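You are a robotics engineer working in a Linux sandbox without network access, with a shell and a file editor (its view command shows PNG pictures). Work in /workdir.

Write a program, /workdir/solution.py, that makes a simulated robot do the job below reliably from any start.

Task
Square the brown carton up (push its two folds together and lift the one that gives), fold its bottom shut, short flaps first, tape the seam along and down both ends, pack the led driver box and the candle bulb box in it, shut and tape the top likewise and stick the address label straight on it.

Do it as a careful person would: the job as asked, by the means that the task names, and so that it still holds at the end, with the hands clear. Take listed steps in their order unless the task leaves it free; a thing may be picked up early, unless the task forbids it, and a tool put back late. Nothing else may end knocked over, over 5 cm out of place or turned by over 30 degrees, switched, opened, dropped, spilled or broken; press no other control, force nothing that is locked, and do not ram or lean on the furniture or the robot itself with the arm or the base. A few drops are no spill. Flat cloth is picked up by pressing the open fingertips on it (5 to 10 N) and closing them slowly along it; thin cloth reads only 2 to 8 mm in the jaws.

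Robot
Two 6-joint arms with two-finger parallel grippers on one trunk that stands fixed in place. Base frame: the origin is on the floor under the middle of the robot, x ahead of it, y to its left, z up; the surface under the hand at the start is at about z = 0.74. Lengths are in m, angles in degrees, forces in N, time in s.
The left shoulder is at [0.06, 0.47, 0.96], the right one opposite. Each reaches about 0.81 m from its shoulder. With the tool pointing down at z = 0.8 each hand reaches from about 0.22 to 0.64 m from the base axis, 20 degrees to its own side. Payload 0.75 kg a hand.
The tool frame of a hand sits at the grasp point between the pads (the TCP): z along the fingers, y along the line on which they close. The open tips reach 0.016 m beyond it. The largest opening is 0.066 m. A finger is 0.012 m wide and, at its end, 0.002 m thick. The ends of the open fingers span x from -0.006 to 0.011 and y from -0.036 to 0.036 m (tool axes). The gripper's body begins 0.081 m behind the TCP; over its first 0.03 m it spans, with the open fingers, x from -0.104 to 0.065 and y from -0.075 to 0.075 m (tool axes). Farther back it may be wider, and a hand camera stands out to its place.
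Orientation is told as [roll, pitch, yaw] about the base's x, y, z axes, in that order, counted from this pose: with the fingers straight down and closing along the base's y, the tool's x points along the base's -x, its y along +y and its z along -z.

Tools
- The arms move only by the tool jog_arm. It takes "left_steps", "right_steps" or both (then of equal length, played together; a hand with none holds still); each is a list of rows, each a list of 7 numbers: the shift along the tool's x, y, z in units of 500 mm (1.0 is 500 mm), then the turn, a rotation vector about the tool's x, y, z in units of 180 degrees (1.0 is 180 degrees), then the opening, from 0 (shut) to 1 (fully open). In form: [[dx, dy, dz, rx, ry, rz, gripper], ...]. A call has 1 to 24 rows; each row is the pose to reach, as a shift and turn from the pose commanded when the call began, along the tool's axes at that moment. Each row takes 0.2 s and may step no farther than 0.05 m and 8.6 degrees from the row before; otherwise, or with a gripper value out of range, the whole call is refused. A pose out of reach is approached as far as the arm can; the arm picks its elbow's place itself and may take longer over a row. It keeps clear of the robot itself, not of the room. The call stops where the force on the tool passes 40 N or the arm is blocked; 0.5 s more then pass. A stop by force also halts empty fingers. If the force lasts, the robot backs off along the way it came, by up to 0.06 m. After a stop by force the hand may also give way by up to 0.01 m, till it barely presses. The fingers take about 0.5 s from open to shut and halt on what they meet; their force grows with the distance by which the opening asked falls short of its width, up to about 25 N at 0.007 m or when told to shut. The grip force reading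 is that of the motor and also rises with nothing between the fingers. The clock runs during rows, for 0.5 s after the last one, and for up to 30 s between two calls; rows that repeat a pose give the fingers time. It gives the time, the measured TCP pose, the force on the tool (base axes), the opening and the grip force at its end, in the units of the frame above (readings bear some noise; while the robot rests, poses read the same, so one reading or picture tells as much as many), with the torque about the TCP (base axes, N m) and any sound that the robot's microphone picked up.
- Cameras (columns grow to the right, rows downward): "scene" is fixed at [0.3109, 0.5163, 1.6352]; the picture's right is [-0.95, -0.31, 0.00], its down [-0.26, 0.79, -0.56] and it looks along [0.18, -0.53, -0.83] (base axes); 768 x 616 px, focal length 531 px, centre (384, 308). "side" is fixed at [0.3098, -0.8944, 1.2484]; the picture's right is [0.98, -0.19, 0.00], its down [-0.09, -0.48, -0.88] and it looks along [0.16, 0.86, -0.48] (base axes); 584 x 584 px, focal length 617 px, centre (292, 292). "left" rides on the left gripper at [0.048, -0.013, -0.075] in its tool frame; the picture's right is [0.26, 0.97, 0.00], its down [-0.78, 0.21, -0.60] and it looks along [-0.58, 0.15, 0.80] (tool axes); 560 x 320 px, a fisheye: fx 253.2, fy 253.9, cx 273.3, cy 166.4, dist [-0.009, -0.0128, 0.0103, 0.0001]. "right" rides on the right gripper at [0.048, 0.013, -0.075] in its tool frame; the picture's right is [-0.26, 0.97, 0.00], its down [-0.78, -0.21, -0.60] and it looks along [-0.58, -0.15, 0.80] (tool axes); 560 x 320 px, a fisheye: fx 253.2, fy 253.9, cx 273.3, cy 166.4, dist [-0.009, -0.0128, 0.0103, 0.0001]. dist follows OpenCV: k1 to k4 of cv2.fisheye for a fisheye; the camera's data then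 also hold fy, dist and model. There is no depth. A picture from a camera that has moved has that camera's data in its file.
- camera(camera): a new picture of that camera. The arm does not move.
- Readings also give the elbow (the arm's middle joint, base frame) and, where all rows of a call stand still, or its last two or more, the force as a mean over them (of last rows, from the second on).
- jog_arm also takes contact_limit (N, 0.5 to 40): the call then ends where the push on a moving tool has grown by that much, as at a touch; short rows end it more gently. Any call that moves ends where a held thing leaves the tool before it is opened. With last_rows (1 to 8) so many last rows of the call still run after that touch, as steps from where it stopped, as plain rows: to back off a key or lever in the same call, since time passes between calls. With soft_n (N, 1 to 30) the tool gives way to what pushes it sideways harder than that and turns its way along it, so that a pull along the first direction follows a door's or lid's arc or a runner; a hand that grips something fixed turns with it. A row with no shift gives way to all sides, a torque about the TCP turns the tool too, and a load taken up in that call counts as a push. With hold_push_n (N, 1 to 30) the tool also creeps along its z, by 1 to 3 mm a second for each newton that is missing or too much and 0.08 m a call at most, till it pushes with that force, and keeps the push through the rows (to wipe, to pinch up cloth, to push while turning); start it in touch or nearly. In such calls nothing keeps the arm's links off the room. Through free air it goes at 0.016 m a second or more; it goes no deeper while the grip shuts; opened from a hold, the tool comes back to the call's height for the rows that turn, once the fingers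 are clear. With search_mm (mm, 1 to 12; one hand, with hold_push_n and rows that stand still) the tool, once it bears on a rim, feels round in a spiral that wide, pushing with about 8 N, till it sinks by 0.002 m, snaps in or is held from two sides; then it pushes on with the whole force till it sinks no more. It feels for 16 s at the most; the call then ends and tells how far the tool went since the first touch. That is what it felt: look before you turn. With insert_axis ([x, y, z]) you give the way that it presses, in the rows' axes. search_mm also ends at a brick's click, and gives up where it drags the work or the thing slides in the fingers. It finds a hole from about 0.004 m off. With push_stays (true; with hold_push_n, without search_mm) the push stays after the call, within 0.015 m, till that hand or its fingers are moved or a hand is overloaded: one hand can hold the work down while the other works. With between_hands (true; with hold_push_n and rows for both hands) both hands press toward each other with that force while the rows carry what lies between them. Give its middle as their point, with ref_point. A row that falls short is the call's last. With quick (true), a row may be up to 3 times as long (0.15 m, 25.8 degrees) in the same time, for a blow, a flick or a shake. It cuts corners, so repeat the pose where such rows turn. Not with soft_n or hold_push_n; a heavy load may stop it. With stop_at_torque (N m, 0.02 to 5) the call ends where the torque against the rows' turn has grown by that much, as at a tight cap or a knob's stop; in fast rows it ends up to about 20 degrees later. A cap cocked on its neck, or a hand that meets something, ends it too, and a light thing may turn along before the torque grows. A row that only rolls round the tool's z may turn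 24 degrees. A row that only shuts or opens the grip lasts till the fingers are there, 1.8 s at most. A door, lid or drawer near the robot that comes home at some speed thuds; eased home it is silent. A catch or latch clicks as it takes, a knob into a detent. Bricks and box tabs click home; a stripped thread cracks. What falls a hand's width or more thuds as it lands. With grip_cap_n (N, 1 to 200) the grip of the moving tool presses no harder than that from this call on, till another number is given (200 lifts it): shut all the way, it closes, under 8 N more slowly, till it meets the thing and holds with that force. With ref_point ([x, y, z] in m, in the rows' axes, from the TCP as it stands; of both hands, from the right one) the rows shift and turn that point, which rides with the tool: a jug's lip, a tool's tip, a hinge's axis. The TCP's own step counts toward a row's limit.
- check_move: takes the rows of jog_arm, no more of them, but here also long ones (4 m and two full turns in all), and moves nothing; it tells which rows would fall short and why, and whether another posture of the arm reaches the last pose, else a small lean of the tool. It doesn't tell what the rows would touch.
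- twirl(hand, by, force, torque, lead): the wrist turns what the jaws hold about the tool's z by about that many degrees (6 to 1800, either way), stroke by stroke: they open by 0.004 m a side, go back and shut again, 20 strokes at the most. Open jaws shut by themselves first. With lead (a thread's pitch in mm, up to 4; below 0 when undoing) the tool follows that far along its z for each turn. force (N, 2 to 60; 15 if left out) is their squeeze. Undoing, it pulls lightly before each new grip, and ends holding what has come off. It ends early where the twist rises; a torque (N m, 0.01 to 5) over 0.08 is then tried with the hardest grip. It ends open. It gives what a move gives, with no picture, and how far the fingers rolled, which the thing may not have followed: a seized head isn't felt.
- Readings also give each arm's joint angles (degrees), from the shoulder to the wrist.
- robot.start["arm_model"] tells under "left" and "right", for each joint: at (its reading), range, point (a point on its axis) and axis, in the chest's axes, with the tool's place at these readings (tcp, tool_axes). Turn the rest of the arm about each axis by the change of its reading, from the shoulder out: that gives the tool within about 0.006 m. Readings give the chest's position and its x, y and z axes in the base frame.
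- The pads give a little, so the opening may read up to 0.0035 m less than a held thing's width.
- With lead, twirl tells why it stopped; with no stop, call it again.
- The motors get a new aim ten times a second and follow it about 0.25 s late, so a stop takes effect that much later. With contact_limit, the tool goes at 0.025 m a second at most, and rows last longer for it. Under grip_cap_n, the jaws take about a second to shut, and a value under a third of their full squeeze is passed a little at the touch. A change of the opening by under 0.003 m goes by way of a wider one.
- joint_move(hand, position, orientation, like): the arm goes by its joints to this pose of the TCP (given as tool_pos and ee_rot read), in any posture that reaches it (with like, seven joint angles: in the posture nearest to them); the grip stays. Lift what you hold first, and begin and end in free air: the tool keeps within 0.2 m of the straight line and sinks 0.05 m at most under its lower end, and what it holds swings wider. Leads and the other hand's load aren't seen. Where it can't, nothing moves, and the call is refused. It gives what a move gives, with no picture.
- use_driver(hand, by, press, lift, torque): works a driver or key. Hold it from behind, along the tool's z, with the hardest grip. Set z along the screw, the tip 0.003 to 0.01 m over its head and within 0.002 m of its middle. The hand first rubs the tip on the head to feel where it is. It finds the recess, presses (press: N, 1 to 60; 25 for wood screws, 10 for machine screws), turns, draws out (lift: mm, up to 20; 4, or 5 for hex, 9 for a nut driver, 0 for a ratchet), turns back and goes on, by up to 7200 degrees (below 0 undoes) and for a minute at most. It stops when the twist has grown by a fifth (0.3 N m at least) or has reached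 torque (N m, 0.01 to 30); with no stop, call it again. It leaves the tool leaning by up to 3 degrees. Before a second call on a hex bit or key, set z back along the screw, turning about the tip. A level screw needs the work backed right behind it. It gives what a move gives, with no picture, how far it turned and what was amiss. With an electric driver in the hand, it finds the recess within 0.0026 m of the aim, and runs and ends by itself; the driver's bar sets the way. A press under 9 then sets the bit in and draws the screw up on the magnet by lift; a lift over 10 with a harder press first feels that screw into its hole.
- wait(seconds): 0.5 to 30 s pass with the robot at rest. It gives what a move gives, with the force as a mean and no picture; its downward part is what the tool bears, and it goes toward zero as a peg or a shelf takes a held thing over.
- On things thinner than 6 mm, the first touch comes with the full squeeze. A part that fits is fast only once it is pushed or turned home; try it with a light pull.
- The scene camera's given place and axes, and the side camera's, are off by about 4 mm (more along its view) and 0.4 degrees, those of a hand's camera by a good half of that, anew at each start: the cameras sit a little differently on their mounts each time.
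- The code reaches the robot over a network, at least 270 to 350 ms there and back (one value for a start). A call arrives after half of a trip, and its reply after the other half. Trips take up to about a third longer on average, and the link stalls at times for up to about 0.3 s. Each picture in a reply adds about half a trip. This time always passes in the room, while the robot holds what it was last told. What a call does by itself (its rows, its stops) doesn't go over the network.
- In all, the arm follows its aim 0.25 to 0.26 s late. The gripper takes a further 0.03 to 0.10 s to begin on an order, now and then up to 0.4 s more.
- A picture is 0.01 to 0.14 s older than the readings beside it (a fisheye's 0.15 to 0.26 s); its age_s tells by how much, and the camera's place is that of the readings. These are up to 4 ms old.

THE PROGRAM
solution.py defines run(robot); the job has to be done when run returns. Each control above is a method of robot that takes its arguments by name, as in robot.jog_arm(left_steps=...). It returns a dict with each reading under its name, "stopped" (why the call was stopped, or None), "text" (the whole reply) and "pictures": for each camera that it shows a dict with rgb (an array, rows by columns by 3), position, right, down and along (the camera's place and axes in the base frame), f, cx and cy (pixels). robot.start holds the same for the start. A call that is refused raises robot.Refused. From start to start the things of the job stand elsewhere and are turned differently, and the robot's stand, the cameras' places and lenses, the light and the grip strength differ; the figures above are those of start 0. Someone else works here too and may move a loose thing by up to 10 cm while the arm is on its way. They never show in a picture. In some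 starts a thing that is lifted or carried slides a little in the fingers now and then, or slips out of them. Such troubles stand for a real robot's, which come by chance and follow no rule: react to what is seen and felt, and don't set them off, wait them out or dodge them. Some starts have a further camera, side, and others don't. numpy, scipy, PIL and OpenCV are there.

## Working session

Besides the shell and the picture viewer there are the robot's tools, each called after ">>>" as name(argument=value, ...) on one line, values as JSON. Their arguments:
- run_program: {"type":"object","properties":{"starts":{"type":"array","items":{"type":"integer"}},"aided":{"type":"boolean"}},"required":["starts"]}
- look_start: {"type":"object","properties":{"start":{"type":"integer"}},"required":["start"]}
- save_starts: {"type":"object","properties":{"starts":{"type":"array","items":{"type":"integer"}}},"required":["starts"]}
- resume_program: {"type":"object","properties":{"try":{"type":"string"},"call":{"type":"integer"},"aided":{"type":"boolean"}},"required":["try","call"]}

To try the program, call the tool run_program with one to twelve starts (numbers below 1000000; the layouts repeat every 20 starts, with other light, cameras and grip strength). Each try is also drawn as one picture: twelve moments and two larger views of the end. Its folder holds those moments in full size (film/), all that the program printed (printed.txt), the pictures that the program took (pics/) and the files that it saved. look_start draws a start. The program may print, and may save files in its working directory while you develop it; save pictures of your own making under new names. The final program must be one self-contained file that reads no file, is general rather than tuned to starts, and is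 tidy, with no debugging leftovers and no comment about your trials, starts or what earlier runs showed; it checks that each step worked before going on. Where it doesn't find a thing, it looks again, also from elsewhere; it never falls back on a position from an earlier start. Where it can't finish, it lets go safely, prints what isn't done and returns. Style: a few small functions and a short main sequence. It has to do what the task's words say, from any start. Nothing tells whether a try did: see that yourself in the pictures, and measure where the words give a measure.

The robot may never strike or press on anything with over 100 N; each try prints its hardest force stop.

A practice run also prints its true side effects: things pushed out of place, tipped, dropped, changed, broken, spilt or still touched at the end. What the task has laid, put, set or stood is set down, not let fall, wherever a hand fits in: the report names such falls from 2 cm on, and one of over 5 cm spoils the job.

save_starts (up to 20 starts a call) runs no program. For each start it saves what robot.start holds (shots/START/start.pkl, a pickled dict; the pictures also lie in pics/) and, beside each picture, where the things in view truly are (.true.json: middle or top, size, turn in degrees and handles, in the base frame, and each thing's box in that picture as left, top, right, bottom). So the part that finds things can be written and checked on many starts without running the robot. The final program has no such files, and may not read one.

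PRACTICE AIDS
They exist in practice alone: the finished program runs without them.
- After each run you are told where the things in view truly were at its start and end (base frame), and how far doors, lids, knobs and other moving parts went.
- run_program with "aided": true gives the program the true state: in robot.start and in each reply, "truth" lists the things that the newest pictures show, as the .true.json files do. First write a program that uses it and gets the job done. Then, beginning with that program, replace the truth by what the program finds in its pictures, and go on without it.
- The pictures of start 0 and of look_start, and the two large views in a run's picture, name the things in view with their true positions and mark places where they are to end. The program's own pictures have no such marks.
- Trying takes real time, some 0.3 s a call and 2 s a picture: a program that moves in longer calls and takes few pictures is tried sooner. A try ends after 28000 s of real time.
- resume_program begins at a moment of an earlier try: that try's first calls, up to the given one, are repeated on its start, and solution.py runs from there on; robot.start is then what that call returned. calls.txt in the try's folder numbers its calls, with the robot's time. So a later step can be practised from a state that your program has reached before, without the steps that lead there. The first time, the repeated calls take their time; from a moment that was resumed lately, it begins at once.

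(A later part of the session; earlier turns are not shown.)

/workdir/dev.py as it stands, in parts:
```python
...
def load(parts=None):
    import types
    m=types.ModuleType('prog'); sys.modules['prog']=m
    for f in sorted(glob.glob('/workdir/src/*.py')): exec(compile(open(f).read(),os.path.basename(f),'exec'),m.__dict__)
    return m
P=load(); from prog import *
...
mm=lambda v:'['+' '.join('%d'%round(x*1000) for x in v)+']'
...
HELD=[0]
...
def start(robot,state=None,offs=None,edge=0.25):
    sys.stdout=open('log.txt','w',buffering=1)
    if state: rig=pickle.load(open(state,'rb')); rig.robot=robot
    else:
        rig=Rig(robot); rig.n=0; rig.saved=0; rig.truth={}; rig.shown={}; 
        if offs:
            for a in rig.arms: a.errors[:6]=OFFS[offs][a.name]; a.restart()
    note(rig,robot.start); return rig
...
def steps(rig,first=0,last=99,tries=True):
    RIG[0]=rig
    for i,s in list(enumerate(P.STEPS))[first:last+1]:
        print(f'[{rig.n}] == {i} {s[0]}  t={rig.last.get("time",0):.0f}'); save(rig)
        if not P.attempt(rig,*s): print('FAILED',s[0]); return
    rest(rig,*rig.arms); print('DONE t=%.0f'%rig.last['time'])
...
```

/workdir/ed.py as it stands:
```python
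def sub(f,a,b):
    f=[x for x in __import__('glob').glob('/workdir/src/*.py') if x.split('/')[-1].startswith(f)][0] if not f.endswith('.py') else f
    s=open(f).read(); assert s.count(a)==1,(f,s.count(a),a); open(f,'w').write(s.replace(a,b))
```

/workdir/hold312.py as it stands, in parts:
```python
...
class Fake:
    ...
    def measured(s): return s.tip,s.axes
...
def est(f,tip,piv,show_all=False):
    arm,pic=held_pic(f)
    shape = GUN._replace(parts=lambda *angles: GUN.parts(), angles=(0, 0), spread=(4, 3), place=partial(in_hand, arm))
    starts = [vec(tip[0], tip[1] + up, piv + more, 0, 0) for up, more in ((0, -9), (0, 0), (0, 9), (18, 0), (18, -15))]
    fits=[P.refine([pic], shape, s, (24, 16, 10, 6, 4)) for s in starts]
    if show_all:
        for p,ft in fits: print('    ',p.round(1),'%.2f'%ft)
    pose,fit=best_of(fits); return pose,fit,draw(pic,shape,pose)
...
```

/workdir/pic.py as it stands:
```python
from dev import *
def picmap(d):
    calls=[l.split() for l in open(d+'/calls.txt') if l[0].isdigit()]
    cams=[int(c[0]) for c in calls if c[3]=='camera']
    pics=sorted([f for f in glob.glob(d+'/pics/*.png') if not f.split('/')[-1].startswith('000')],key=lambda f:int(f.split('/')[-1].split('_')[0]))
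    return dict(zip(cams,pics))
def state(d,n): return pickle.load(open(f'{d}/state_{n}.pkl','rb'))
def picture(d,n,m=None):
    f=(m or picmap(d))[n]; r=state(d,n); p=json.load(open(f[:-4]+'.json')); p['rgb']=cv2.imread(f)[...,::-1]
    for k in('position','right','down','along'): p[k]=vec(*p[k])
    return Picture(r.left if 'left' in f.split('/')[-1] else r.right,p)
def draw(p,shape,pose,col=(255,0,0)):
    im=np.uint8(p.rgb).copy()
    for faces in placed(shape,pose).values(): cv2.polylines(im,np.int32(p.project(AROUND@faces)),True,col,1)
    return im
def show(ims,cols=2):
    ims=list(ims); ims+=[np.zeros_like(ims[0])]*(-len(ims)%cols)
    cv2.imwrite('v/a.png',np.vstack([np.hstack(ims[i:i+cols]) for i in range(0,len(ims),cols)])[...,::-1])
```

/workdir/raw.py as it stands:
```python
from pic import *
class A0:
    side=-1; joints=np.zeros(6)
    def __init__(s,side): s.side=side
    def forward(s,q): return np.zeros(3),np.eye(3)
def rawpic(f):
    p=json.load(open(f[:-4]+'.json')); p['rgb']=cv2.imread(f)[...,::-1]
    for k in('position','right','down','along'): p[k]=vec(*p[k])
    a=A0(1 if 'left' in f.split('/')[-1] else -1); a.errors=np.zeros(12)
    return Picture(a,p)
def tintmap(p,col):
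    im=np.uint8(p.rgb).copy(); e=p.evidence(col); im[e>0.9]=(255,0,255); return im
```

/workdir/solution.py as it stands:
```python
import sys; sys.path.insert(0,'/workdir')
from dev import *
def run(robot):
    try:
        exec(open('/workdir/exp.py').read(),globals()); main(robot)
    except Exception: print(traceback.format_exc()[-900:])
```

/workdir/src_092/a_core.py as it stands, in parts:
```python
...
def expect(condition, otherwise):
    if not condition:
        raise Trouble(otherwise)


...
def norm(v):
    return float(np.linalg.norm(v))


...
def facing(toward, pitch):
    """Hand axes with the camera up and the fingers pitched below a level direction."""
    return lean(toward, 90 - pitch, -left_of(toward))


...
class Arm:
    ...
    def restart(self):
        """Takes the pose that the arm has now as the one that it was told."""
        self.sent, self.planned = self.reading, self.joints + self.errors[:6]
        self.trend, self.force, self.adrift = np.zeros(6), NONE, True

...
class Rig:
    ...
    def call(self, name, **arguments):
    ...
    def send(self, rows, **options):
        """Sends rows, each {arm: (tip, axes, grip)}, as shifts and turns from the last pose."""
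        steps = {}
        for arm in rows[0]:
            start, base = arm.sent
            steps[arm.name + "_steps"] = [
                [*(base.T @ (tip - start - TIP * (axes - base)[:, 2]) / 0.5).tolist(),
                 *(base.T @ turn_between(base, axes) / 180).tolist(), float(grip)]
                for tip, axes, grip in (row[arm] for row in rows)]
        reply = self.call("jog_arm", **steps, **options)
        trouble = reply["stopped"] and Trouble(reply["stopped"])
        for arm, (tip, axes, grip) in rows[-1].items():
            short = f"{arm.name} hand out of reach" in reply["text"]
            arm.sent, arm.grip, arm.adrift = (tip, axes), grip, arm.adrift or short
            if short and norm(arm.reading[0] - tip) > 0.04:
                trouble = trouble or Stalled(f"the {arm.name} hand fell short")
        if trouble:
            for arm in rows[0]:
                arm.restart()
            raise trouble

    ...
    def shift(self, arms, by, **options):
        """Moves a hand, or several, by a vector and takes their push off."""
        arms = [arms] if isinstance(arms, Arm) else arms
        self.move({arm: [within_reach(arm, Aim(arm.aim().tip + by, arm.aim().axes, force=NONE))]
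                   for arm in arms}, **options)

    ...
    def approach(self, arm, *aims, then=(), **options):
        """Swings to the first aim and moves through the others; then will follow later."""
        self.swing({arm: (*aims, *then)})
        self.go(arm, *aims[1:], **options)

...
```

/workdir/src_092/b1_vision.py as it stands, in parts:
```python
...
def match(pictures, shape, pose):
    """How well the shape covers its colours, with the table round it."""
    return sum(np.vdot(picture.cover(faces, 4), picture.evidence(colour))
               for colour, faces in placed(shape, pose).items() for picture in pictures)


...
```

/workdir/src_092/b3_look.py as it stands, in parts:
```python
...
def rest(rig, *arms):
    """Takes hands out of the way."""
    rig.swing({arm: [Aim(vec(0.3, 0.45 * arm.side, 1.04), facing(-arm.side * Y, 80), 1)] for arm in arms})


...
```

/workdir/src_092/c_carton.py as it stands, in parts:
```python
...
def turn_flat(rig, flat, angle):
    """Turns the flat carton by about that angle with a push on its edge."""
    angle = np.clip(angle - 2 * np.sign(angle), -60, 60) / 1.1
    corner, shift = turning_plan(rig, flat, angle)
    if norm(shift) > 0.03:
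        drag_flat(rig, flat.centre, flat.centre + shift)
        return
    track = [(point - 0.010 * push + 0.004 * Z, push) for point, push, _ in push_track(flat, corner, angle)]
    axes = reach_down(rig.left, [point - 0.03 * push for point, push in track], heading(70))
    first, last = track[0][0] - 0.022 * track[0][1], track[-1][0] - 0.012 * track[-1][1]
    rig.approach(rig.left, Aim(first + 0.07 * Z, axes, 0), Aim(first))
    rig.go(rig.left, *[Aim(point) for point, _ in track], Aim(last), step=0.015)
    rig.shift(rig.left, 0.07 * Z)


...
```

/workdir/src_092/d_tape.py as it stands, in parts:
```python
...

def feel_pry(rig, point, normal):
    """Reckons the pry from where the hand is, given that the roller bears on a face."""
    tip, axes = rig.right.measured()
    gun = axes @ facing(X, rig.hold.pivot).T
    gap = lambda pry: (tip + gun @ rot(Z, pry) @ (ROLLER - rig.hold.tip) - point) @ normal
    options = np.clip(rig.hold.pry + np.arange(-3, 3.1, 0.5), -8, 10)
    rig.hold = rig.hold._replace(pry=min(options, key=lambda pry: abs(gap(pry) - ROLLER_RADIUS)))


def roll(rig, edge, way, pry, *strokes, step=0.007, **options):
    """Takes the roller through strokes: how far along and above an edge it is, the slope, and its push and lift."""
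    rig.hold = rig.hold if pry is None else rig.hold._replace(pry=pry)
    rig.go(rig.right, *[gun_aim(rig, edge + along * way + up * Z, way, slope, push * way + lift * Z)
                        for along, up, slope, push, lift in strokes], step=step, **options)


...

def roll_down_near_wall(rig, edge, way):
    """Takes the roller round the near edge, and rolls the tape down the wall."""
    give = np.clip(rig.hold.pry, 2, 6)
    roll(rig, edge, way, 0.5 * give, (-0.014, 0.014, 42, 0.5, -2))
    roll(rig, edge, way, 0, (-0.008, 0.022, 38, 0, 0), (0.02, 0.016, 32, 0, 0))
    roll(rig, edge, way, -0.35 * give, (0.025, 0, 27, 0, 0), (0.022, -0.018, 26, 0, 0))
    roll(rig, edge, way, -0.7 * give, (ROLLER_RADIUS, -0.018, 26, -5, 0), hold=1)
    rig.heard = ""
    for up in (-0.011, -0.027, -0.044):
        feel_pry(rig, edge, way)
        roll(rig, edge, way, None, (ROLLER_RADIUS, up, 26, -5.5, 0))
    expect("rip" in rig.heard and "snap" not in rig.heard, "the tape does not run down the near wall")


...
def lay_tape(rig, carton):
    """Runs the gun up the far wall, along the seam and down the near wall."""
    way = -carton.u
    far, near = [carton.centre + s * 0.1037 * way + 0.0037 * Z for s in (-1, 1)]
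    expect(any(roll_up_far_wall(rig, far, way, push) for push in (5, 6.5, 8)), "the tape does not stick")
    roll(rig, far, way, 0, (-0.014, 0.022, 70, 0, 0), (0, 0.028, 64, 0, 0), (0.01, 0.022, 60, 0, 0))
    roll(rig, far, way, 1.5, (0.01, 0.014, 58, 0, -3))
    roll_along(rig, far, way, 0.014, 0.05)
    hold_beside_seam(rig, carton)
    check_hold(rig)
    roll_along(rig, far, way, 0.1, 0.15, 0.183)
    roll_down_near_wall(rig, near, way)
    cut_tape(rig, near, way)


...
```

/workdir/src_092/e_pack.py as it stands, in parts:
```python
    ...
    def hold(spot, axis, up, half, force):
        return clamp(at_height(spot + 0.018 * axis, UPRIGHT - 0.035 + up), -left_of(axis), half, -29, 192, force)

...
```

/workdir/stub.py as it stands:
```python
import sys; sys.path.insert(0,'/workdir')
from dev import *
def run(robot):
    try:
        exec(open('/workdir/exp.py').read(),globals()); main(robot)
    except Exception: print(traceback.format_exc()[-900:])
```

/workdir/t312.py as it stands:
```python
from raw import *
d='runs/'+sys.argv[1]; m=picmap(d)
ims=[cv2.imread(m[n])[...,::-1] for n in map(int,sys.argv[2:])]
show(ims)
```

View /workdir/v/a.png

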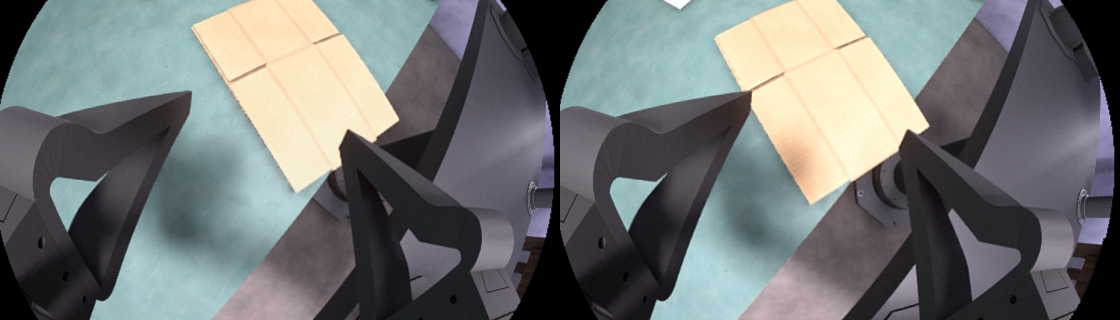

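```bash
cd /workdir && sed -n 73,200p src/c_carton.py; python3 - <<'E'
from raw import *
d='runs/106_start314'
m=picmap(d)
print([(k,v.split('/')[-1][4]) for k,v in m.items() if 130<k<290])
L=[l.split() for l in open(d+'/calls.txt') if l[0].isdigit()]
print(' '.join(f"{w[0]}:{float(w[1])-float(p[1]):.1f}{w[3][0] if w[3]!='jog_arm' else ''}" for p,w in zip(L,L[1:]) if 150<int(w[0])<270))
E
```

```text
def chisel(tube):
    """The left hand as a stop at the fold that stays on the table."""
    return Aim(tube.centre - 0.101 * tube.u + 0.003 * Z, lean(tube.u, 42, -tube.u), 0)


def on_wall(tube, angle, along, out=0.0):
    """A point on the lying tube's right wall when that stands at the given angle."""
    up, normal = tube.u * cos(angle) + Z * sin(angle), tube.u * sin(angle) - Z * cos(angle)
    return tube.centre + 0.1 * tube.u + 0.0037 * Z + along * up + out * normal


def open_tube(rig, flat):
    """Pushes the two folds together and lifts the right one till the walls stand."""
    u, tube = flat.u, Tube(flat.centre - 0.07 * flat.u, flat.u, 0)
    ramp = lambda tilt: lean(-u, tilt, -left_of(u))
    stop, lift = chisel(tube), Aim(flat.centre + 0.173 * u + 0.006 * Z, ramp(32), 1)
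    apart = stop._replace(tip=stop.tip - 0.013 * u), lift._replace(tip=lift.tip + 0.013 * u)
    rig.approach_both(raised_pair(apart, 0.1), raised_pair(apart, 0.012))
    rig.both([aim._replace(tip=aim.tip - 0.003 * Z, force=-2 * Z) for aim in apart], hold=2)
    stop = stop._replace(tip=at_height(stop.tip, rig.left.measured()[0][2] + 0.0015))
    low = at_height(lift.tip, rig.right.measured()[0][2] - 0.002)
    squeeze = lambda force, tip, tilt=32: (stop._replace(force=force * u), Aim(tip, ramp(tilt), 1, -force * u))
    rig.both(squeeze(3, low), step=0.006, hold=1)
    rig.both(squeeze(5, low + 0.017 * Z), step=0.006, hold=1)
    rig.both(squeeze(12, low + 0.017 * Z), hold=2)
    arc = [(17, 0.141, 8, 35), (37, 0.138, 5, 40), (57, 0.134, 4, 45), (77, 0.129, 4, 50), (86, 0.129, 3, 50)]
    arc += [(70, 0.131, 0, 48), (50, 0.135, 0, 45), (30, 0.138, 0, 45)]
    rig.both(*[squeeze(force, on_wall(tube, angle, r), tilt) for angle, r, force, tilt in arc], step=0.012)
    rig.both(*[[Aim(arm.aim().tip - 0.05 * arm.side * u + up * Z, force=NONE) for arm in rig.arms]
               for up in (0.01, 0.15)])


def hook(tube, angle, force=NONE):
    """The right hand with one finger behind the right wall and the other over the top wall."""
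    axes = lean(-tube.u, np.interp(angle, [37, 90], [60, 32]), Z - tube.u)
    return Aim(on_wall(tube, angle, 0.128, 0.007) + 0.015 * axes[:, 1], axes, 0.45, force)


def set_creases(rig, tube):
    """Bends the walls past square, so far that they spring back to square."""
    u, stop, start = tube.u, chisel(tube), hook(tube, tube.angle)
    apart = stop._replace(tip=stop.tip - 0.013 * u), start._replace(tip=start.tip + 0.04 * u)
    rig.approach_both(raised_pair(apart, 0.12), raised_pair(apart, 0.012))
    rig.go(rig.left, Aim(apart[0].tip - 0.003 * Z, force=-2 * Z), hold=2)
    rig.go(rig.left, Aim(at_height(stop.tip, rig.left.measured()[0][2] + 0.0015), force=NONE), step=0.006)
    rig.go(rig.right, start, *[hook(tube, a, -3 * u) for a in np.linspace(tube.angle, 90, 6)], step=0.012)
    rig.go(rig.right, Aim(rig.right.aim().tip - 0.004 * Z, force=-3 * u - 8 * Z), hold=1)
    top = lambda a: Aim(on_wall(tube, a, 0.14) - 0.058 * u + 0.003 * Z, lean(u, 38, -u), 0,
                        -np.interp(a, [90, 130], [10, 5]) * Z)
    aside = rig.left.aim().tip - 0.04 * u
    rig.go(rig.left, Aim(aside + 0.01 * Z, force=NONE), Aim(at_height(aside, TABLE + 0.185)),
           raised(top(90), 0.035), raised(top(90), 0.008))
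    rig.go(rig.left, top(90), hold=1)
    rig.go(rig.right, Aim(rig.right.aim().tip + 0.015 * Z + 0.01 * u, force=NONE),
           Aim(rig.right.aim().tip + 0.06 * Z + 0.1 * u))
    rig.go(rig.left, *map(top, np.linspace(90, 140, 7)), step=0.012, hold=2)
    rig.go(rig.left, *[raised(top(a), 0.004) for a in np.linspace(140, 100, 4)], step=0.015)
    rig.shift(rig.left, 0.06 * Z)


def square_up(rig):
    """Makes a square tube of the flat carton, and returns it."""
    for _ in range(5):
        tube = find_tube(rig)
        if abs(tube.angle - 90) < 12:
            return tube
        if tube.angle > 20:
            set_creases(rig, tube)
        else:
            open_tube(rig, find_flat(rig, rig.arms))
    raise Trouble("the carton does not stay square")


def clamp(centre, axis, half, pitch, roll=0, force=0):
    """Both hands on opposite walls; axis points to the right hand, roll turns about it."""
    return pair(lambda s: Aim(centre + s * half * axis, rot(axis, roll) @ facing(-s * axis, pitch),
                              0.75, -s * force * axis))


def check_clamp(rig, width):
    gap = norm(rig.left.measured()[0] - rig.right.measured()[0])
    expect(-0.013 < gap - width < 0.021, "the carton is not between the hands")


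def taping_place(rig):
    """Where the standing carton is taped, and the direction of its seam there."""
    x = np.clip(rig.edge + 0.095, 0.35, 0.405)
    return vec(x, 0.15 - 0.5 * x, TABLE), heading(13 - 100 * x)


def packing_place(rig):
    """Where it is packed: far enough out for the hands to keep off the robot."""
    place, u = taping_place(rig)
    return vec(max(place[0], 0.37), place[1] + 0.03, TABLE), rot(Z, -4) @ u


def stand_up(rig):
    """Squares the lying tube up and stands it on its top flaps."""
    tube = square_up(rig)
    centre = on_wall(tube, tube.angle, 0.07) - 0.1 * tube.u
    place = vec(taping_place(rig)[0][0] + 0.015, 0.02, TABLE + 0.121)
    across = unit(tube.u + 0.004 * (90 - tube.angle) * Z)    # so that the squeeze rights the walls
    wide = clamp(centre - 0.012 * tube.u, tube.u, 0.137, 35)    # the right hand is to touch first
    carry = [clamp(at_height(centre, TABLE + 0.155), tube.u, 0.104, 15, 0, 8),
             clamp(place + 0.034 * Z, -Y, 0.104, 0, -90, 8)]
    rig.approach_both(raised_pair(wide, 0.12), wide, then=carry)
    rig.both(clamp(centre - 0.006 * tube.u, across, 0.104, 35, 0, 8), step=0.01, hold=2)
    check_clamp(rig, 0.207)
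    rig.both(*carry, step=0.02, turn=5)
    rig.both(clamp(place, -Y, 0.104, 0, -90, 8), step=0.01, hold=1)
    rig.both(clamp(place, -Y, 0.13, 0, -90), step=0.01)
    rig.both(clamp(place + 0.13 * Z, -Y, 0.18, 20, -45))


# ---------------------------------------------------------------- folding the flaps

def straddle(carton, s, inside, height, tilt, grip=1.0, force=NONE):
    """A hand across the end wall at s: its inner fingertip so far inside it and above its hinge."""
    u = carton.u
    axes = rot(u, 8) @ lean(-s * u, tilt, -u)
    finger = carton.centre + s * (0.1 - inside) * u + (height - 0.002) * Z
    return Aim(finger - s * 0.033 * grip * axes[:, 1], axes, grip, force)


def on_short(carton, s, angle):
    """The inner finger on the short flap at s, which is folded in by that angle."""
    up, push = vec(sin(angle), cos(angle)), vec(cos(angle), -sin(angle))
    inside, height = 0.04 * up - 0.004 * push
[(132, 'l'), (140, 'l'), (142, 'l'), (146, 'l'), (149, 'l'), (151, 'l'), (154, 'l'), (160, 'r'), (163, 'r'), (165, 'r'), (168, 'r'), (172, 'l'), (173, 'r'), (175, 'l'), (176, 'r'), (192, 'l'), (193, 'r'), (195, 'l'), (196, 'r'), (200, 'l'), (201, 'r'), (205, 'l'), (206, 'r'), (210, 'l'), (211, 'r'), (215, 'l'), (216, 'r'), (224, 'l'), (225, 'r'), (227, 'l'), (228, 'r'), (241, 'l'), (242, 'r'), (256, 'l'), (257, 'r'), (266, 'l'), (267, 'r'), (269, 'l'), (270, 'r'), (283, 'l'), (284, 'r'), (286, 'l'), (287, 'r')]
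151:0.3c 152:5.9 153:1.2 154:0.3c 155:5.7 156:5.2 157:5.7 158:5.7 159:1.6 160:0.3c 161:5.8 162:2.3 163:0.3c 164:2.4 165:0.3c 166:5.9 167:2.0 168:0.3c 169:5.7 170:5.3 171:4.4 172:0.3c 173:0.4c 174:2.8 175:0.3c 176:0.4c 177:6.7 178:2.2 179:1.4 180:1.4 181:1.4 182:1.4 183:1.6 184:2.8 185:1.4 186:1.6 187:2.8 188:5.6 189:1.1 190:1.1j 191:1.0j 192:0.3c 193:0.4c 194:3.2 195:0.3c 196:0.4c 197:7.2 198:5.6 199:5.3 200:0.3c 201:0.4c 202:7.3 203:5.6 204:2.8 205:0.3c 206:0.5c 207:7.1 208:5.7 209:3.2 210:0.3c 211:0.4c 212:6.9 213:5.6 214:5.6 215:0.3c 216:0.4c 217:2.6 218:1.6 219:1.0 220:1.4 221:1.6 222:1.0 223:2.6 224:0.3c 225:0.5c 226:2.7 227:0.3c 228:0.4c 229:6.6 230:2.2 231:1.4 232:1.4 233:1.6 234:1.6 235:1.8 236:5.7 237:2.0 238:2.2 239:5.6 240:2.0 241:0.3c 242:0.5c 243:6.2 244:1.6 245:1.4 246:1.4 247:5.1 248:1.8 249:4.0 250:2.0 251:2.4 252:3.8 253:3.2 254:1.5 255:4.0 256:0.2c 257:0.5c 258:4.0 259:1.8 260:2.0 261:5.6 262:1.8 263:1.7 264:2.6 265:2.8 266:0.3c 267:0.4c 268:3.7 269:0.2c
```

```bash
cd /workdir && python3 - <<'E'
from raw import *
d='runs/106_start312'
m=picmap(d)
L=[l.split() for l in open(d+'/calls.txt') if l[0].isdigit()]
print(' '.join(f"{w[0]}:{float(w[1])-float(p[1]):.1f}{(w[3][0]+(m[int(w[0])].split('/')[-1][4] if int(w[0]) in m else '')) if w[3]!='jog_arm' else ''}" for p,w in zip(L,L[1:]) if 545<int(w[0])))
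E
```

```text
546:5.6 547:2.4 548:0.3cl 549:0.4cr 550:7.3 551:5.6 552:4.8 553:1.2 554:2.2 555:3.3 556:1.4 557:1.5 558:2.1 559:1.8 560:1.6 561:2.0 562:5.6 563:5.7 564:5.2 565:1.0j 566:0.3cl 567:0.4cr 568:7.3 569:5.6 570:2.0 571:0.3cl 572:0.4cr 573:1.6 574:1.6 575:1.0 576:1.4 577:1.6 578:1.0 579:5.6 580:5.7 581:2.5 582:0.3cl 583:0.5cr 584:7.2 585:5.6 586:4.8 587:1.2 588:2.2 589:3.2 590:1.6 591:3.0 592:0.3cr 593:7.0 594:1.5 595:0.3cr 596:3.0 597:3.7 598:5.6 599:2.0 600:1.4 601:0.3cr 602:2.2 603:2.0 604:3.2 605:3.2 606:2.4 607:1.8 608:1.8 609:2.7 610:1.5 611:2.0 612:1.4 613:1.6 614:1.2 615:5.7 616:5.6 617:5.5 618:0.3cl 619:0.5cr 620:7.1 621:5.7 622:2.0 623:0.3cl 624:0.4cr 625:1.5 626:1.6 627:1.0 628:1.4 629:1.7 630:1.2 631:5.8 632:5.5 633:2.5 634:0.2cl 635:0.5cr 636:7.2 637:5.7 638:4.8 639:1.2 640:2.4 641:3.2 642:1.6 643:3.0 644:0.3cr 645:6.8 646:1.6 647:0.3cr 648:3.0 649:3.8 650:5.6 651:2.0 652:1.4 653:0.3cr 654:2.1 655:2.0 656:3.2 657:3.3 658:1.6 659:1.8 660:1.8 661:2.6 662:1.6 663:2.0 664:1.4 665:1.6 666:1.2 667:5.6 668:5.7 669:5.2 670:0.3cl 671:0.4cr 672:7.1 673:5.6 674:2.0 675:0.3cl 676:0.4cr 677:1.5 678:1.7 679:0.9 680:1.4 681:1.8 682:0.9 683:5.6 684:5.6 685:1.6
```

```bash
cd /workdir && python3 t312.py 106_start312 473 476 482 592 595 601 >/dev/null; python3 - <<'E'
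from hold312 import *
m=picmap('runs/106_start312')
for n in (601,653): print(n); est(m[n],(-45,-15),38,True)
E
```

```text
601
     [-34.3  -2.2  26.3  -0.9   0. ] 0.45
     [-33.6  -9.9  31.    3.8   9. ] 0.14
     [-36.9 -13.2  46.4   4.1   2. ] 0.16
     [-33.8   2.4  29.1  -0.6   0.5] 0.70
     [-33.8   2.3  29.   -0.6   0.5] 0.69
653
     [-34.9 -16.   18.9  -2.1  -3. ] 0.27
     [-31.   -7.4  41.9   5.3  12. ] 0.21
     [-31.2  -9.   44.1   5.   10.5] 0.19
     [-34.4   2.7  28.9  -0.6   0.6] 0.71
     [-34.4   2.6  28.9  -0.6   0.6] 0.71
```

View /workdir/v/a.png

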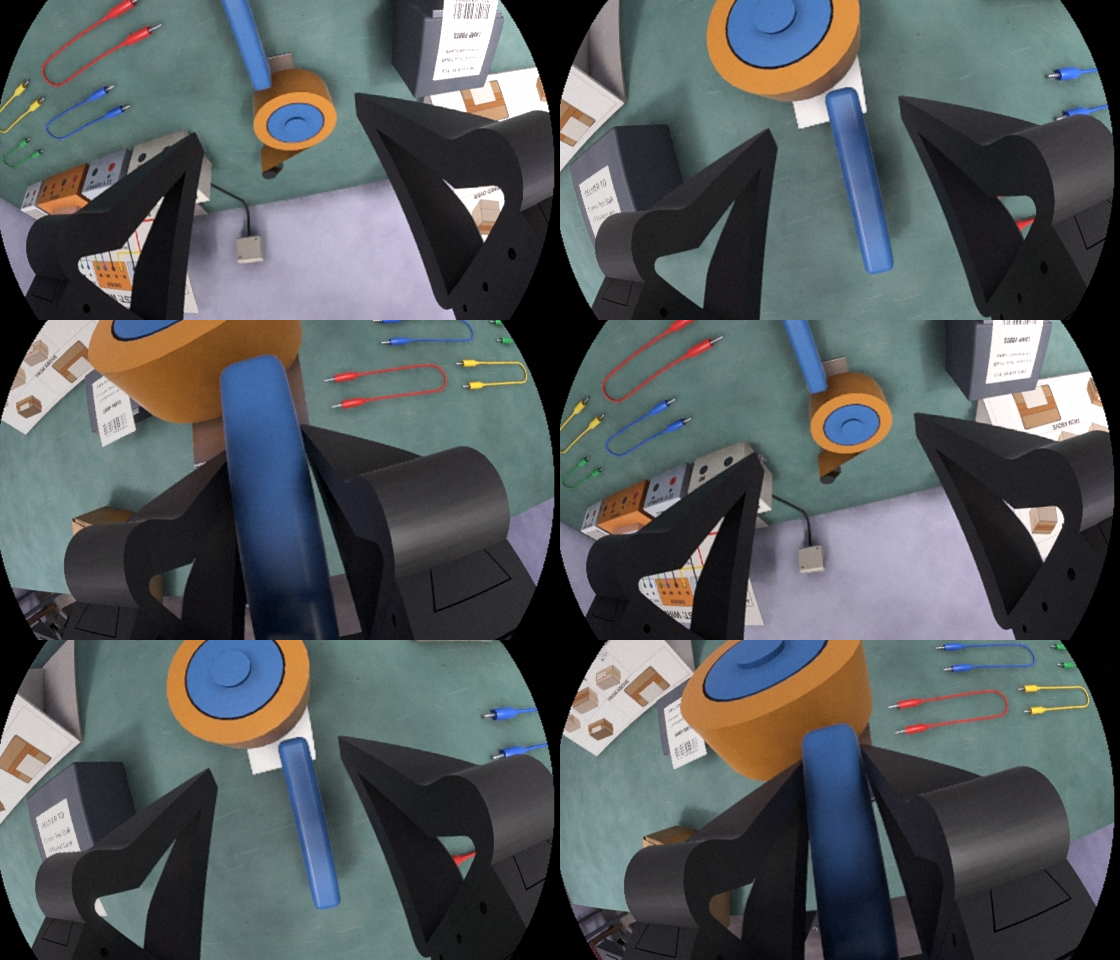

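```bash
cd /workdir && cat > exp.py <<'E'
def main(robot):
    rig=start(robot); rest(rig,*rig.arms)
    R,L=rig.right,rig.left
    rig.approach(R,Aim(vec(0.33,-0.36,0.85),facing(Y,80),0),Aim(vec(0.33,-0.36,0.76)))
    rig.go(R,Aim(vec(0.33,-0.36,0.742),force=-16*Z),step=0.005,hold=3)
    sh=lambda t:print(t,'R',mm(R.reading[0]),rig.last['right_ft_force'],'sent',mm(R.sent[0]),'L',mm(L.reading[0]),rig.last['left_ft_force'])
    sh('pressed')
    rig.shift(R,0.05*Z,hold=3); sh('lifted, no stop'); rig.go(R,Aim(vec(0.33,-0.36,0.742),force=-16*Z),step=0.005,hold=3); sh('pressed')
    rig.approach(L,Aim(vec(0.33,0.52,0.85),facing(-Y,80),0),Aim(vec(0.33,0.52,0.76))); sh('left ready')
    try: rig.go(L,Aim(vec(0.33,0.52,0.742),force=-50*Z),step=0.005,hold=3)
    except Trouble as t: print(t)
    sh('after stop'); rig.call('wait',seconds=1); sh('waited')
    rig.shift(R,0.05*Z,hold=3); sh('lifted after stop'); rig.shift(L,0.05*Z)
E
cp stub.py solution.py
```

```text
(no output)
```

>>> run_program(starts=[312], aided=true)

```text
start 312: the program ran to its end; ended at 33 s after 14 calls; force stops 1, the hardest at 41 N; side effects: none; picture: runs/110_start312/film.png
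truly, at the start (base frame, m): brown carton middle [0.481, 0.231, 0.742], turned 110.0 degrees; led driver box middle [0.354, -0.21, 0.76], turned 61.0 degrees; brown carton inside top [0.523, 0.247, 0.813], turned 110.0 degrees; candle bulb box middle [0.464, -0.198, 0.76], turned -86.0 degrees; address label middle [0.663, -0.159, 0.815], turned -88.0 degrees; brown carton left top flap middle [0.414, 0.174, 0.748], turned to 0.0 degrees (shut 90.0, open 0.0); brown carton front top flap middle [0.4, 0.201, 0.742], turned to 0.0 degrees (shut 90.0, open 0.0); brown carton left wall middle [0.492, 0.203, 0.748], turned to 2.0 degrees (shut 90.0, open 0.0); brown carton back top flap middle [0.352, 0.332, 0.751], turned to 0.0 degrees (shut 90.0, open 0.0); brown carton right top flap middle [0.345, 0.362, 0.744], turned to -0.0 degrees (shut 90.0, open 0.0); brown carton back wall middle [0.432, 0.362, 0.751], turned to 178.0 degrees (shut 90.0, open 0.0); brown carton left bottom flap middle [0.569, 0.232, 0.748], turned to 0.0 degrees (shut 90.0, open 0.0); brown carton front bottom flap middle [0.562, 0.261, 0.742], turned to 0.0 degrees (shut 90.0, open 0.0); brown carton right wall middle [0.422, 0.391, 0.744], turned to 2.0 degrees (shut 90.0, open 0.0); brown carton back bottom flap middle [0.513, 0.392, 0.751], turned to 0.0 degrees (shut 90.0, open 0.0); brown carton right bottom flap middle [0.499, 0.419, 0.744], turned to -0.0 degrees (shut 90.0, open 0.0)
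truly, at the end (base frame, m): brown carton middle [0.481, 0.231, 0.742], turned 110.0 degrees; led driver box middle [0.354, -0.21, 0.76], turned 61.0 degrees; brown carton inside top [0.523, 0.247, 0.813], turned 110.0 degrees; candle bulb box middle [0.464, -0.198, 0.76], turned -86.0 degrees; address label middle [0.663, -0.159, 0.815], turned -88.0 degrees; brown carton right top flap middle [0.345, 0.362, 0.744], turned to -0.0 degrees (shut 90.0, open 0.0); brown carton right wall middle [0.422, 0.391, 0.744], turned to 2.0 degrees (shut 90.0, open 0.0); brown carton back top flap middle [0.352, 0.332, 0.751], turned to 0.0 degrees (shut 90.0, open 0.0); brown carton back wall middle [0.432, 0.362, 0.751], turned to 178.0 degrees (shut 90.0, open 0.0); brown carton right bottom flap middle [0.499, 0.419, 0.744], turned to -0.0 degrees (shut 90.0, open 0.0); brown carton back bottom flap middle [0.513, 0.392, 0.751], turned to 0.0 degrees (shut 90.0, open 0.0); red banana plug middle [0.569, -0.511, 0.746], turned 0.0 degrees; red banana plug middle [0.611, -0.511, 0.746], turned 0.0 degrees; brown carton front top flap middle [0.4, 0.201, 0.742], turned to 0.0 degrees (shut 90.0, open 0.0); brown carton front bottom flap middle [0.562, 0.261, 0.742], turned to 0.0 degrees (shut 90.0, open 0.0); brown carton left top flap middle [0.414, 0.174, 0.748], turned to 0.0 degrees (shut 90.0, open 0.0)
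truly, parts that move: brown carton left top flap turns from 90 (shut) to 0 (open) degrees: 0 at the start, 0 to 0 on the way, 0 at the end; brown carton front top flap turns from 90 (shut) to 0 (open) degrees: 0 at the start, 0 to 0 on the way, 0 at the end; brown carton left wall turns from 90 (shut) to 0 (open) degrees: 2 at the start, 2 to 2 on the way, 2 at the end; brown carton back top flap turns from 90 (shut) to 0 (open) degrees: 0 at the start, 0 to 0 on the way, 0 at the end; brown carton right top flap turns from 90 (shut) to 0 (open) degrees: -0 at the start, -0 to -0 on the way, -0 at the end; brown carton back wall turns from 90 (shut) to 0 (open) degrees: 178 at the start, 178 to 178 on the way, 178 at the end; brown carton left bottom flap turns from 90 (shut) to 0 (open) degrees: 0 at the start, 0 to 0 on the way, 0 at the end; brown carton front bottom flap turns from 90 (shut) to 0 (open) degrees: 0 at the start, 0 to 0 on the way, 0 at the end
```

```bash
cd /workdir && cat $(ls -d runs/*_start312 | tail -1)/log.txt | cut -c1-200
```

```text
  anchor 2 left
  anchor 3 right
pressed R [324 -361 742] [-6.9, -3.5, 33.3] sent [321 -362 735] L [297 450 1039] [2.2, 0.5, 0.1]
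lifted, no stop R [331 -359 794] [1.0, -0.7, -5.2] sent [340 -357 802] L [297 450 1039] [0.4, -0.7, -0.2]
pressed R [323 -362 742] [-5.9, -5.0, 35.8] sent [321 -362 735] L [297 450 1039] [0.5, 1.0, 0.5]
left ready R [323 -362 742] [-7.2, -3.1, 35.7] sent [321 -362 735] L [330 521 762] [2.2, 1.3, 3.8]
  STOPPED 11 jog_arm stopped in row 18 (left hand): the force on the tool passed its limit at 41 N (the readings are from after the stop); the commande
stopped in row 18 (left hand): the force on the tool passed its limit at 41 N (the readings are from after the stop); the commanded pose is now the measured one
after stop R [323 -361 742] [-0.7, -0.3, 4.5] sent [321 -362 735] L [316 519 741] [-3.6, 0.3, 3.6]
waited R [323 -361 742] [0.7, 0.7, 3.1] sent [321 -362 735] L [316 519 741] [-3.3, -0.4, 4.5]
lifted after stop R [337 -358 803] [-0.7, -1.0, -5.8] sent [340 -357 802] L [316 519 741] [-3.0, 0.3, 4.5]
```

```bash
cd /workdir && cat > forces.py <<'E'
from dev import *
import re
rows={}
for d in sorted(sum([glob.glob(f'runs/{r}_*') for r in sys.argv[1:]],[])):
    st=[(int(m[1]),int(m[2])) for l in open(d+'/log.txt') if (m:=re.match(r'\[(\d+)\] == (\d+)',l))]
    for f in glob.glob(d+'/state_*.pkl'):
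        n=int(f.split('_')[-1][:-4]); r=pickle.load(open(f,'rb'))
        s=[k for c,k in st if c<n]
        if not s: continue
        for a in r.arms:
            F=norm(vec(*r.last[a.name+'_ft_force']))
            if F>22: rows.setdefault((s[-1],a.name,round(norm(a.force))),{}).setdefault(d,[]).append(F)
for k,v in sorted(rows.items()): print(k,sorted([round(max(x)) for x in v.values()])[::-1])
E
python3 forces.py 089 096 109
```

```text
(3, 'left', 5) [29, 25, 22, 22]
(5, 'left', 5) [26, 24, 23, 23, 22, 22, 22]
(5, 'left', 8) [22, 22, 22, 22]
(5, 'left', 10) [24, 24, 23, 23, 22, 22, 22, 22, 22]
(5, 'right', 2) [25, 23]
(5, 'right', 8) [29, 28, 28, 28, 26, 26, 26, 26, 26, 26, 26, 25, 25, 24, 24, 24, 24, 24, 24, 24, 23, 23, 23]
(5, 'right', 9) [28, 27, 26, 26, 25, 25, 25, 25, 25, 24, 24, 24, 23, 23]
(8, 'left', 16) [33, 32, 31, 31, 31, 31, 30, 30, 30, 30, 30, 30, 30, 30, 30, 29, 29, 29, 29, 29, 29, 29, 29, 28, 28]
(8, 'right', 5) [23]
(8, 'right', 6) [22]
(9, 'right', 9) [25, 24, 24, 24, 23, 23, 23, 23, 22, 22, 22, 22, 22]
(13, 'right', 13) [28, 27, 27, 26, 26, 26, 26, 26, 26, 25, 25, 25, 25, 25, 25, 25, 24, 24, 24, 24, 24, 24, 24, 23, 23]
(14, 'right', 9) [27, 27, 27, 27, 26, 26, 26, 26, 25, 25, 25, 25, 25, 25, 24, 24, 24, 23, 23, 23, 23, 22, 22, 22]
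(15, 'left', 16) [35, 34, 34, 34, 33, 33, 33, 33, 32, 31, 30, 30, 30, 30, 30, 30, 30, 30, 29, 29, 29, 28, 28, 28, 27]
(16, 'right', 9) [29, 28, 28, 28, 28, 28, 27, 26, 26, 26, 26, 25, 25, 25, 25, 25, 24, 24, 24, 24, 23, 23, 22, 22]
```

```bash
cd /workdir && cat ed.py && python3 - <<'E'
from ed import *
sub('a','''            for arm in rows[0]:
                arm.restart()
            raise trouble''','''            for arm in self.arms if reply["stopped"] else rows[0]:    # a stop resets what both arms were told
                arm.restart()
            raise trouble''')
sub('c','''    rig.approach(rig.left, Aim(first + 0.07 * Z, axes, 0), Aim(first))
''','''    rig.approach(rig.left, Aim(first + 0.07 * Z, axes, 0), Aim(first + 0.012 * Z))
    rig.go(rig.left, Aim(first), step=0.005)
''')
sub('d','''def feel_pry(rig, point, normal):
    """Reckons the pry from where the hand is, given that the roller bears on a face."""
    tip, axes = rig.right.measured()
    gun = axes @ facing(X, rig.hold.pivot).T
    gap = lambda pry: (tip + gun @ rot(Z, pry) @ (ROLLER - rig.hold.tip) - point) @ normal
''','''def roller_at(rig, pry):
    """Where the roller is by the hand's readings, if the gun is pried round by that angle."""
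    tip, axes = rig.right.measured()
    return tip + axes @ facing(X, rig.hold.pivot).T @ rot(Z, pry) @ (ROLLER - rig.hold.tip)


def feel_pry(rig, point, normal):
    """Reckons the pry from where the hand is, given that the roller bears on a face."""
    gap = lambda pry: (roller_at(rig, pry) - point) @ normal
''')
sub('d','''def roll_down_near_wall(rig, edge, way):
    """Takes the roller round the near edge, and rolls the tape down the wall."""
    give = np.clip(rig.hold.pry, 2, 6)
    roll(rig, edge, way, 0.5 * give, (-0.014, 0.014, 42, 0.5, -2))
    roll(rig, edge, way, 0, (-0.008, 0.022, 38, 0, 0), (0.02, 0.016, 32, 0, 0))
    roll(rig, edge, way, -0.35 * give, (0.025, 0, 27, 0, 0), (0.022, -0.018, 26, 0, 0))
    roll(rig, edge, way, -0.7 * give, (ROLLER_RADIUS, -0.018, 26, -5, 0), hold=1)
    rig.heard = ""
    for up in (-0.011, -0.027, -0.044):
        feel_pry(rig, edge, way)
        roll(rig, edge, way, None, (ROLLER_RADIUS, up, 26, -5.5, 0))
    expect("rip" in rig.heard and "snap" not in rig.heard, "the tape does not run down the near wall")
''','''def roll_down_near_wall(rig, edge, way, give, out, start):
    """Takes the roller so far out round the near edge and rolls down from start; tells whether it got down."""
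    roll(rig, edge, way, 0, (out - 0.005, 0.016, 32, 0, 0))
    roll(rig, edge, way, -0.35 * give, (out, 0, 27, 0, 0), (out - 0.003, start, 26, 0, 0))
    roll(rig, edge, way, -0.7 * give, (ROLLER_RADIUS, start, 26, -5, 0), hold=1)
    rig.heard = ""
    for up in np.interp((0.15, 0.55, 1), (0, 1), (start, -0.044)):
        feel_pry(rig, edge, way)
        roll(rig, edge, way, None, (ROLLER_RADIUS, up, 26, -5.5, 0))
    return (roller_at(rig, rig.hold.pry) - edge)[2] < -0.034


def round_near_edge(rig, edge, way):
    """Goes on from the top down the near wall, farther out and lower if the roller hangs on the edge."""
    give = np.clip(rig.hold.pry, 2, 6)
    roll(rig, edge, way, 0.5 * give, (-0.014, 0.014, 42, 0.5, -2))
    roll(rig, edge, way, 0, (-0.008, 0.022, 38, 0, 0))
    down = any(roll_down_near_wall(rig, edge, way, give, *bend) for bend in ((0.025, -0.018), (0.032, -0.026)))
    expect(down and "rip" in rig.heard and "snap" not in rig.heard, "the tape does not run down the near wall")
''')
sub('d','''    roll_down_near_wall(rig, near, way)
''','''    round_near_edge(rig, near, way)
''')
E
diff -r src src_092 | grep -c '^[<>]'; cat build.sh; ./build.sh; awk 'length>120' solution.py; python3 -m pyflakes solution.py 2>/dev/null
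```

```text
def sub(f,a,b):
    f=[x for x in __import__('glob').glob('/workdir/src/*.py') if x.split('/')[-1].startswith(f)][0] if not f.endswith('.py') else f
    s=open(f).read(); assert s.count(a)==1,(f,s.count(a),a); open(f,'w').write(s.replace(a,b))
42
#!/bin/sh
cat src/*.py > solution.py && python3 -c "import solution" && wc -l solution.py && md5sum solution.py
1722 solution.py
6e90560fba48ca3688feded61311b96d  solution.py
```

```bash
cd /workdir && cp -r src src_093 && cp solution.py solution_093.py && cat > exp.py <<'E'
def main(robot):
    rig=start(robot); HELD[0]=('hold',)
    f=P.roll_down_near_wall
    def g(rig,edge,way,give,out,start):
        if edge[2]>0.88 and start>-0.02: start=-0.002
        r=f(rig,edge,way,give,out,start); print(f'[{rig.n}] corner',start,r,mm(P.roller_at(rig,rig.hold.pry)-edge)); return r
    P.roll_down_near_wall=g
    steps(rig,0,15)
E
cp stub.py solution.py
```

```text
(no output)
```

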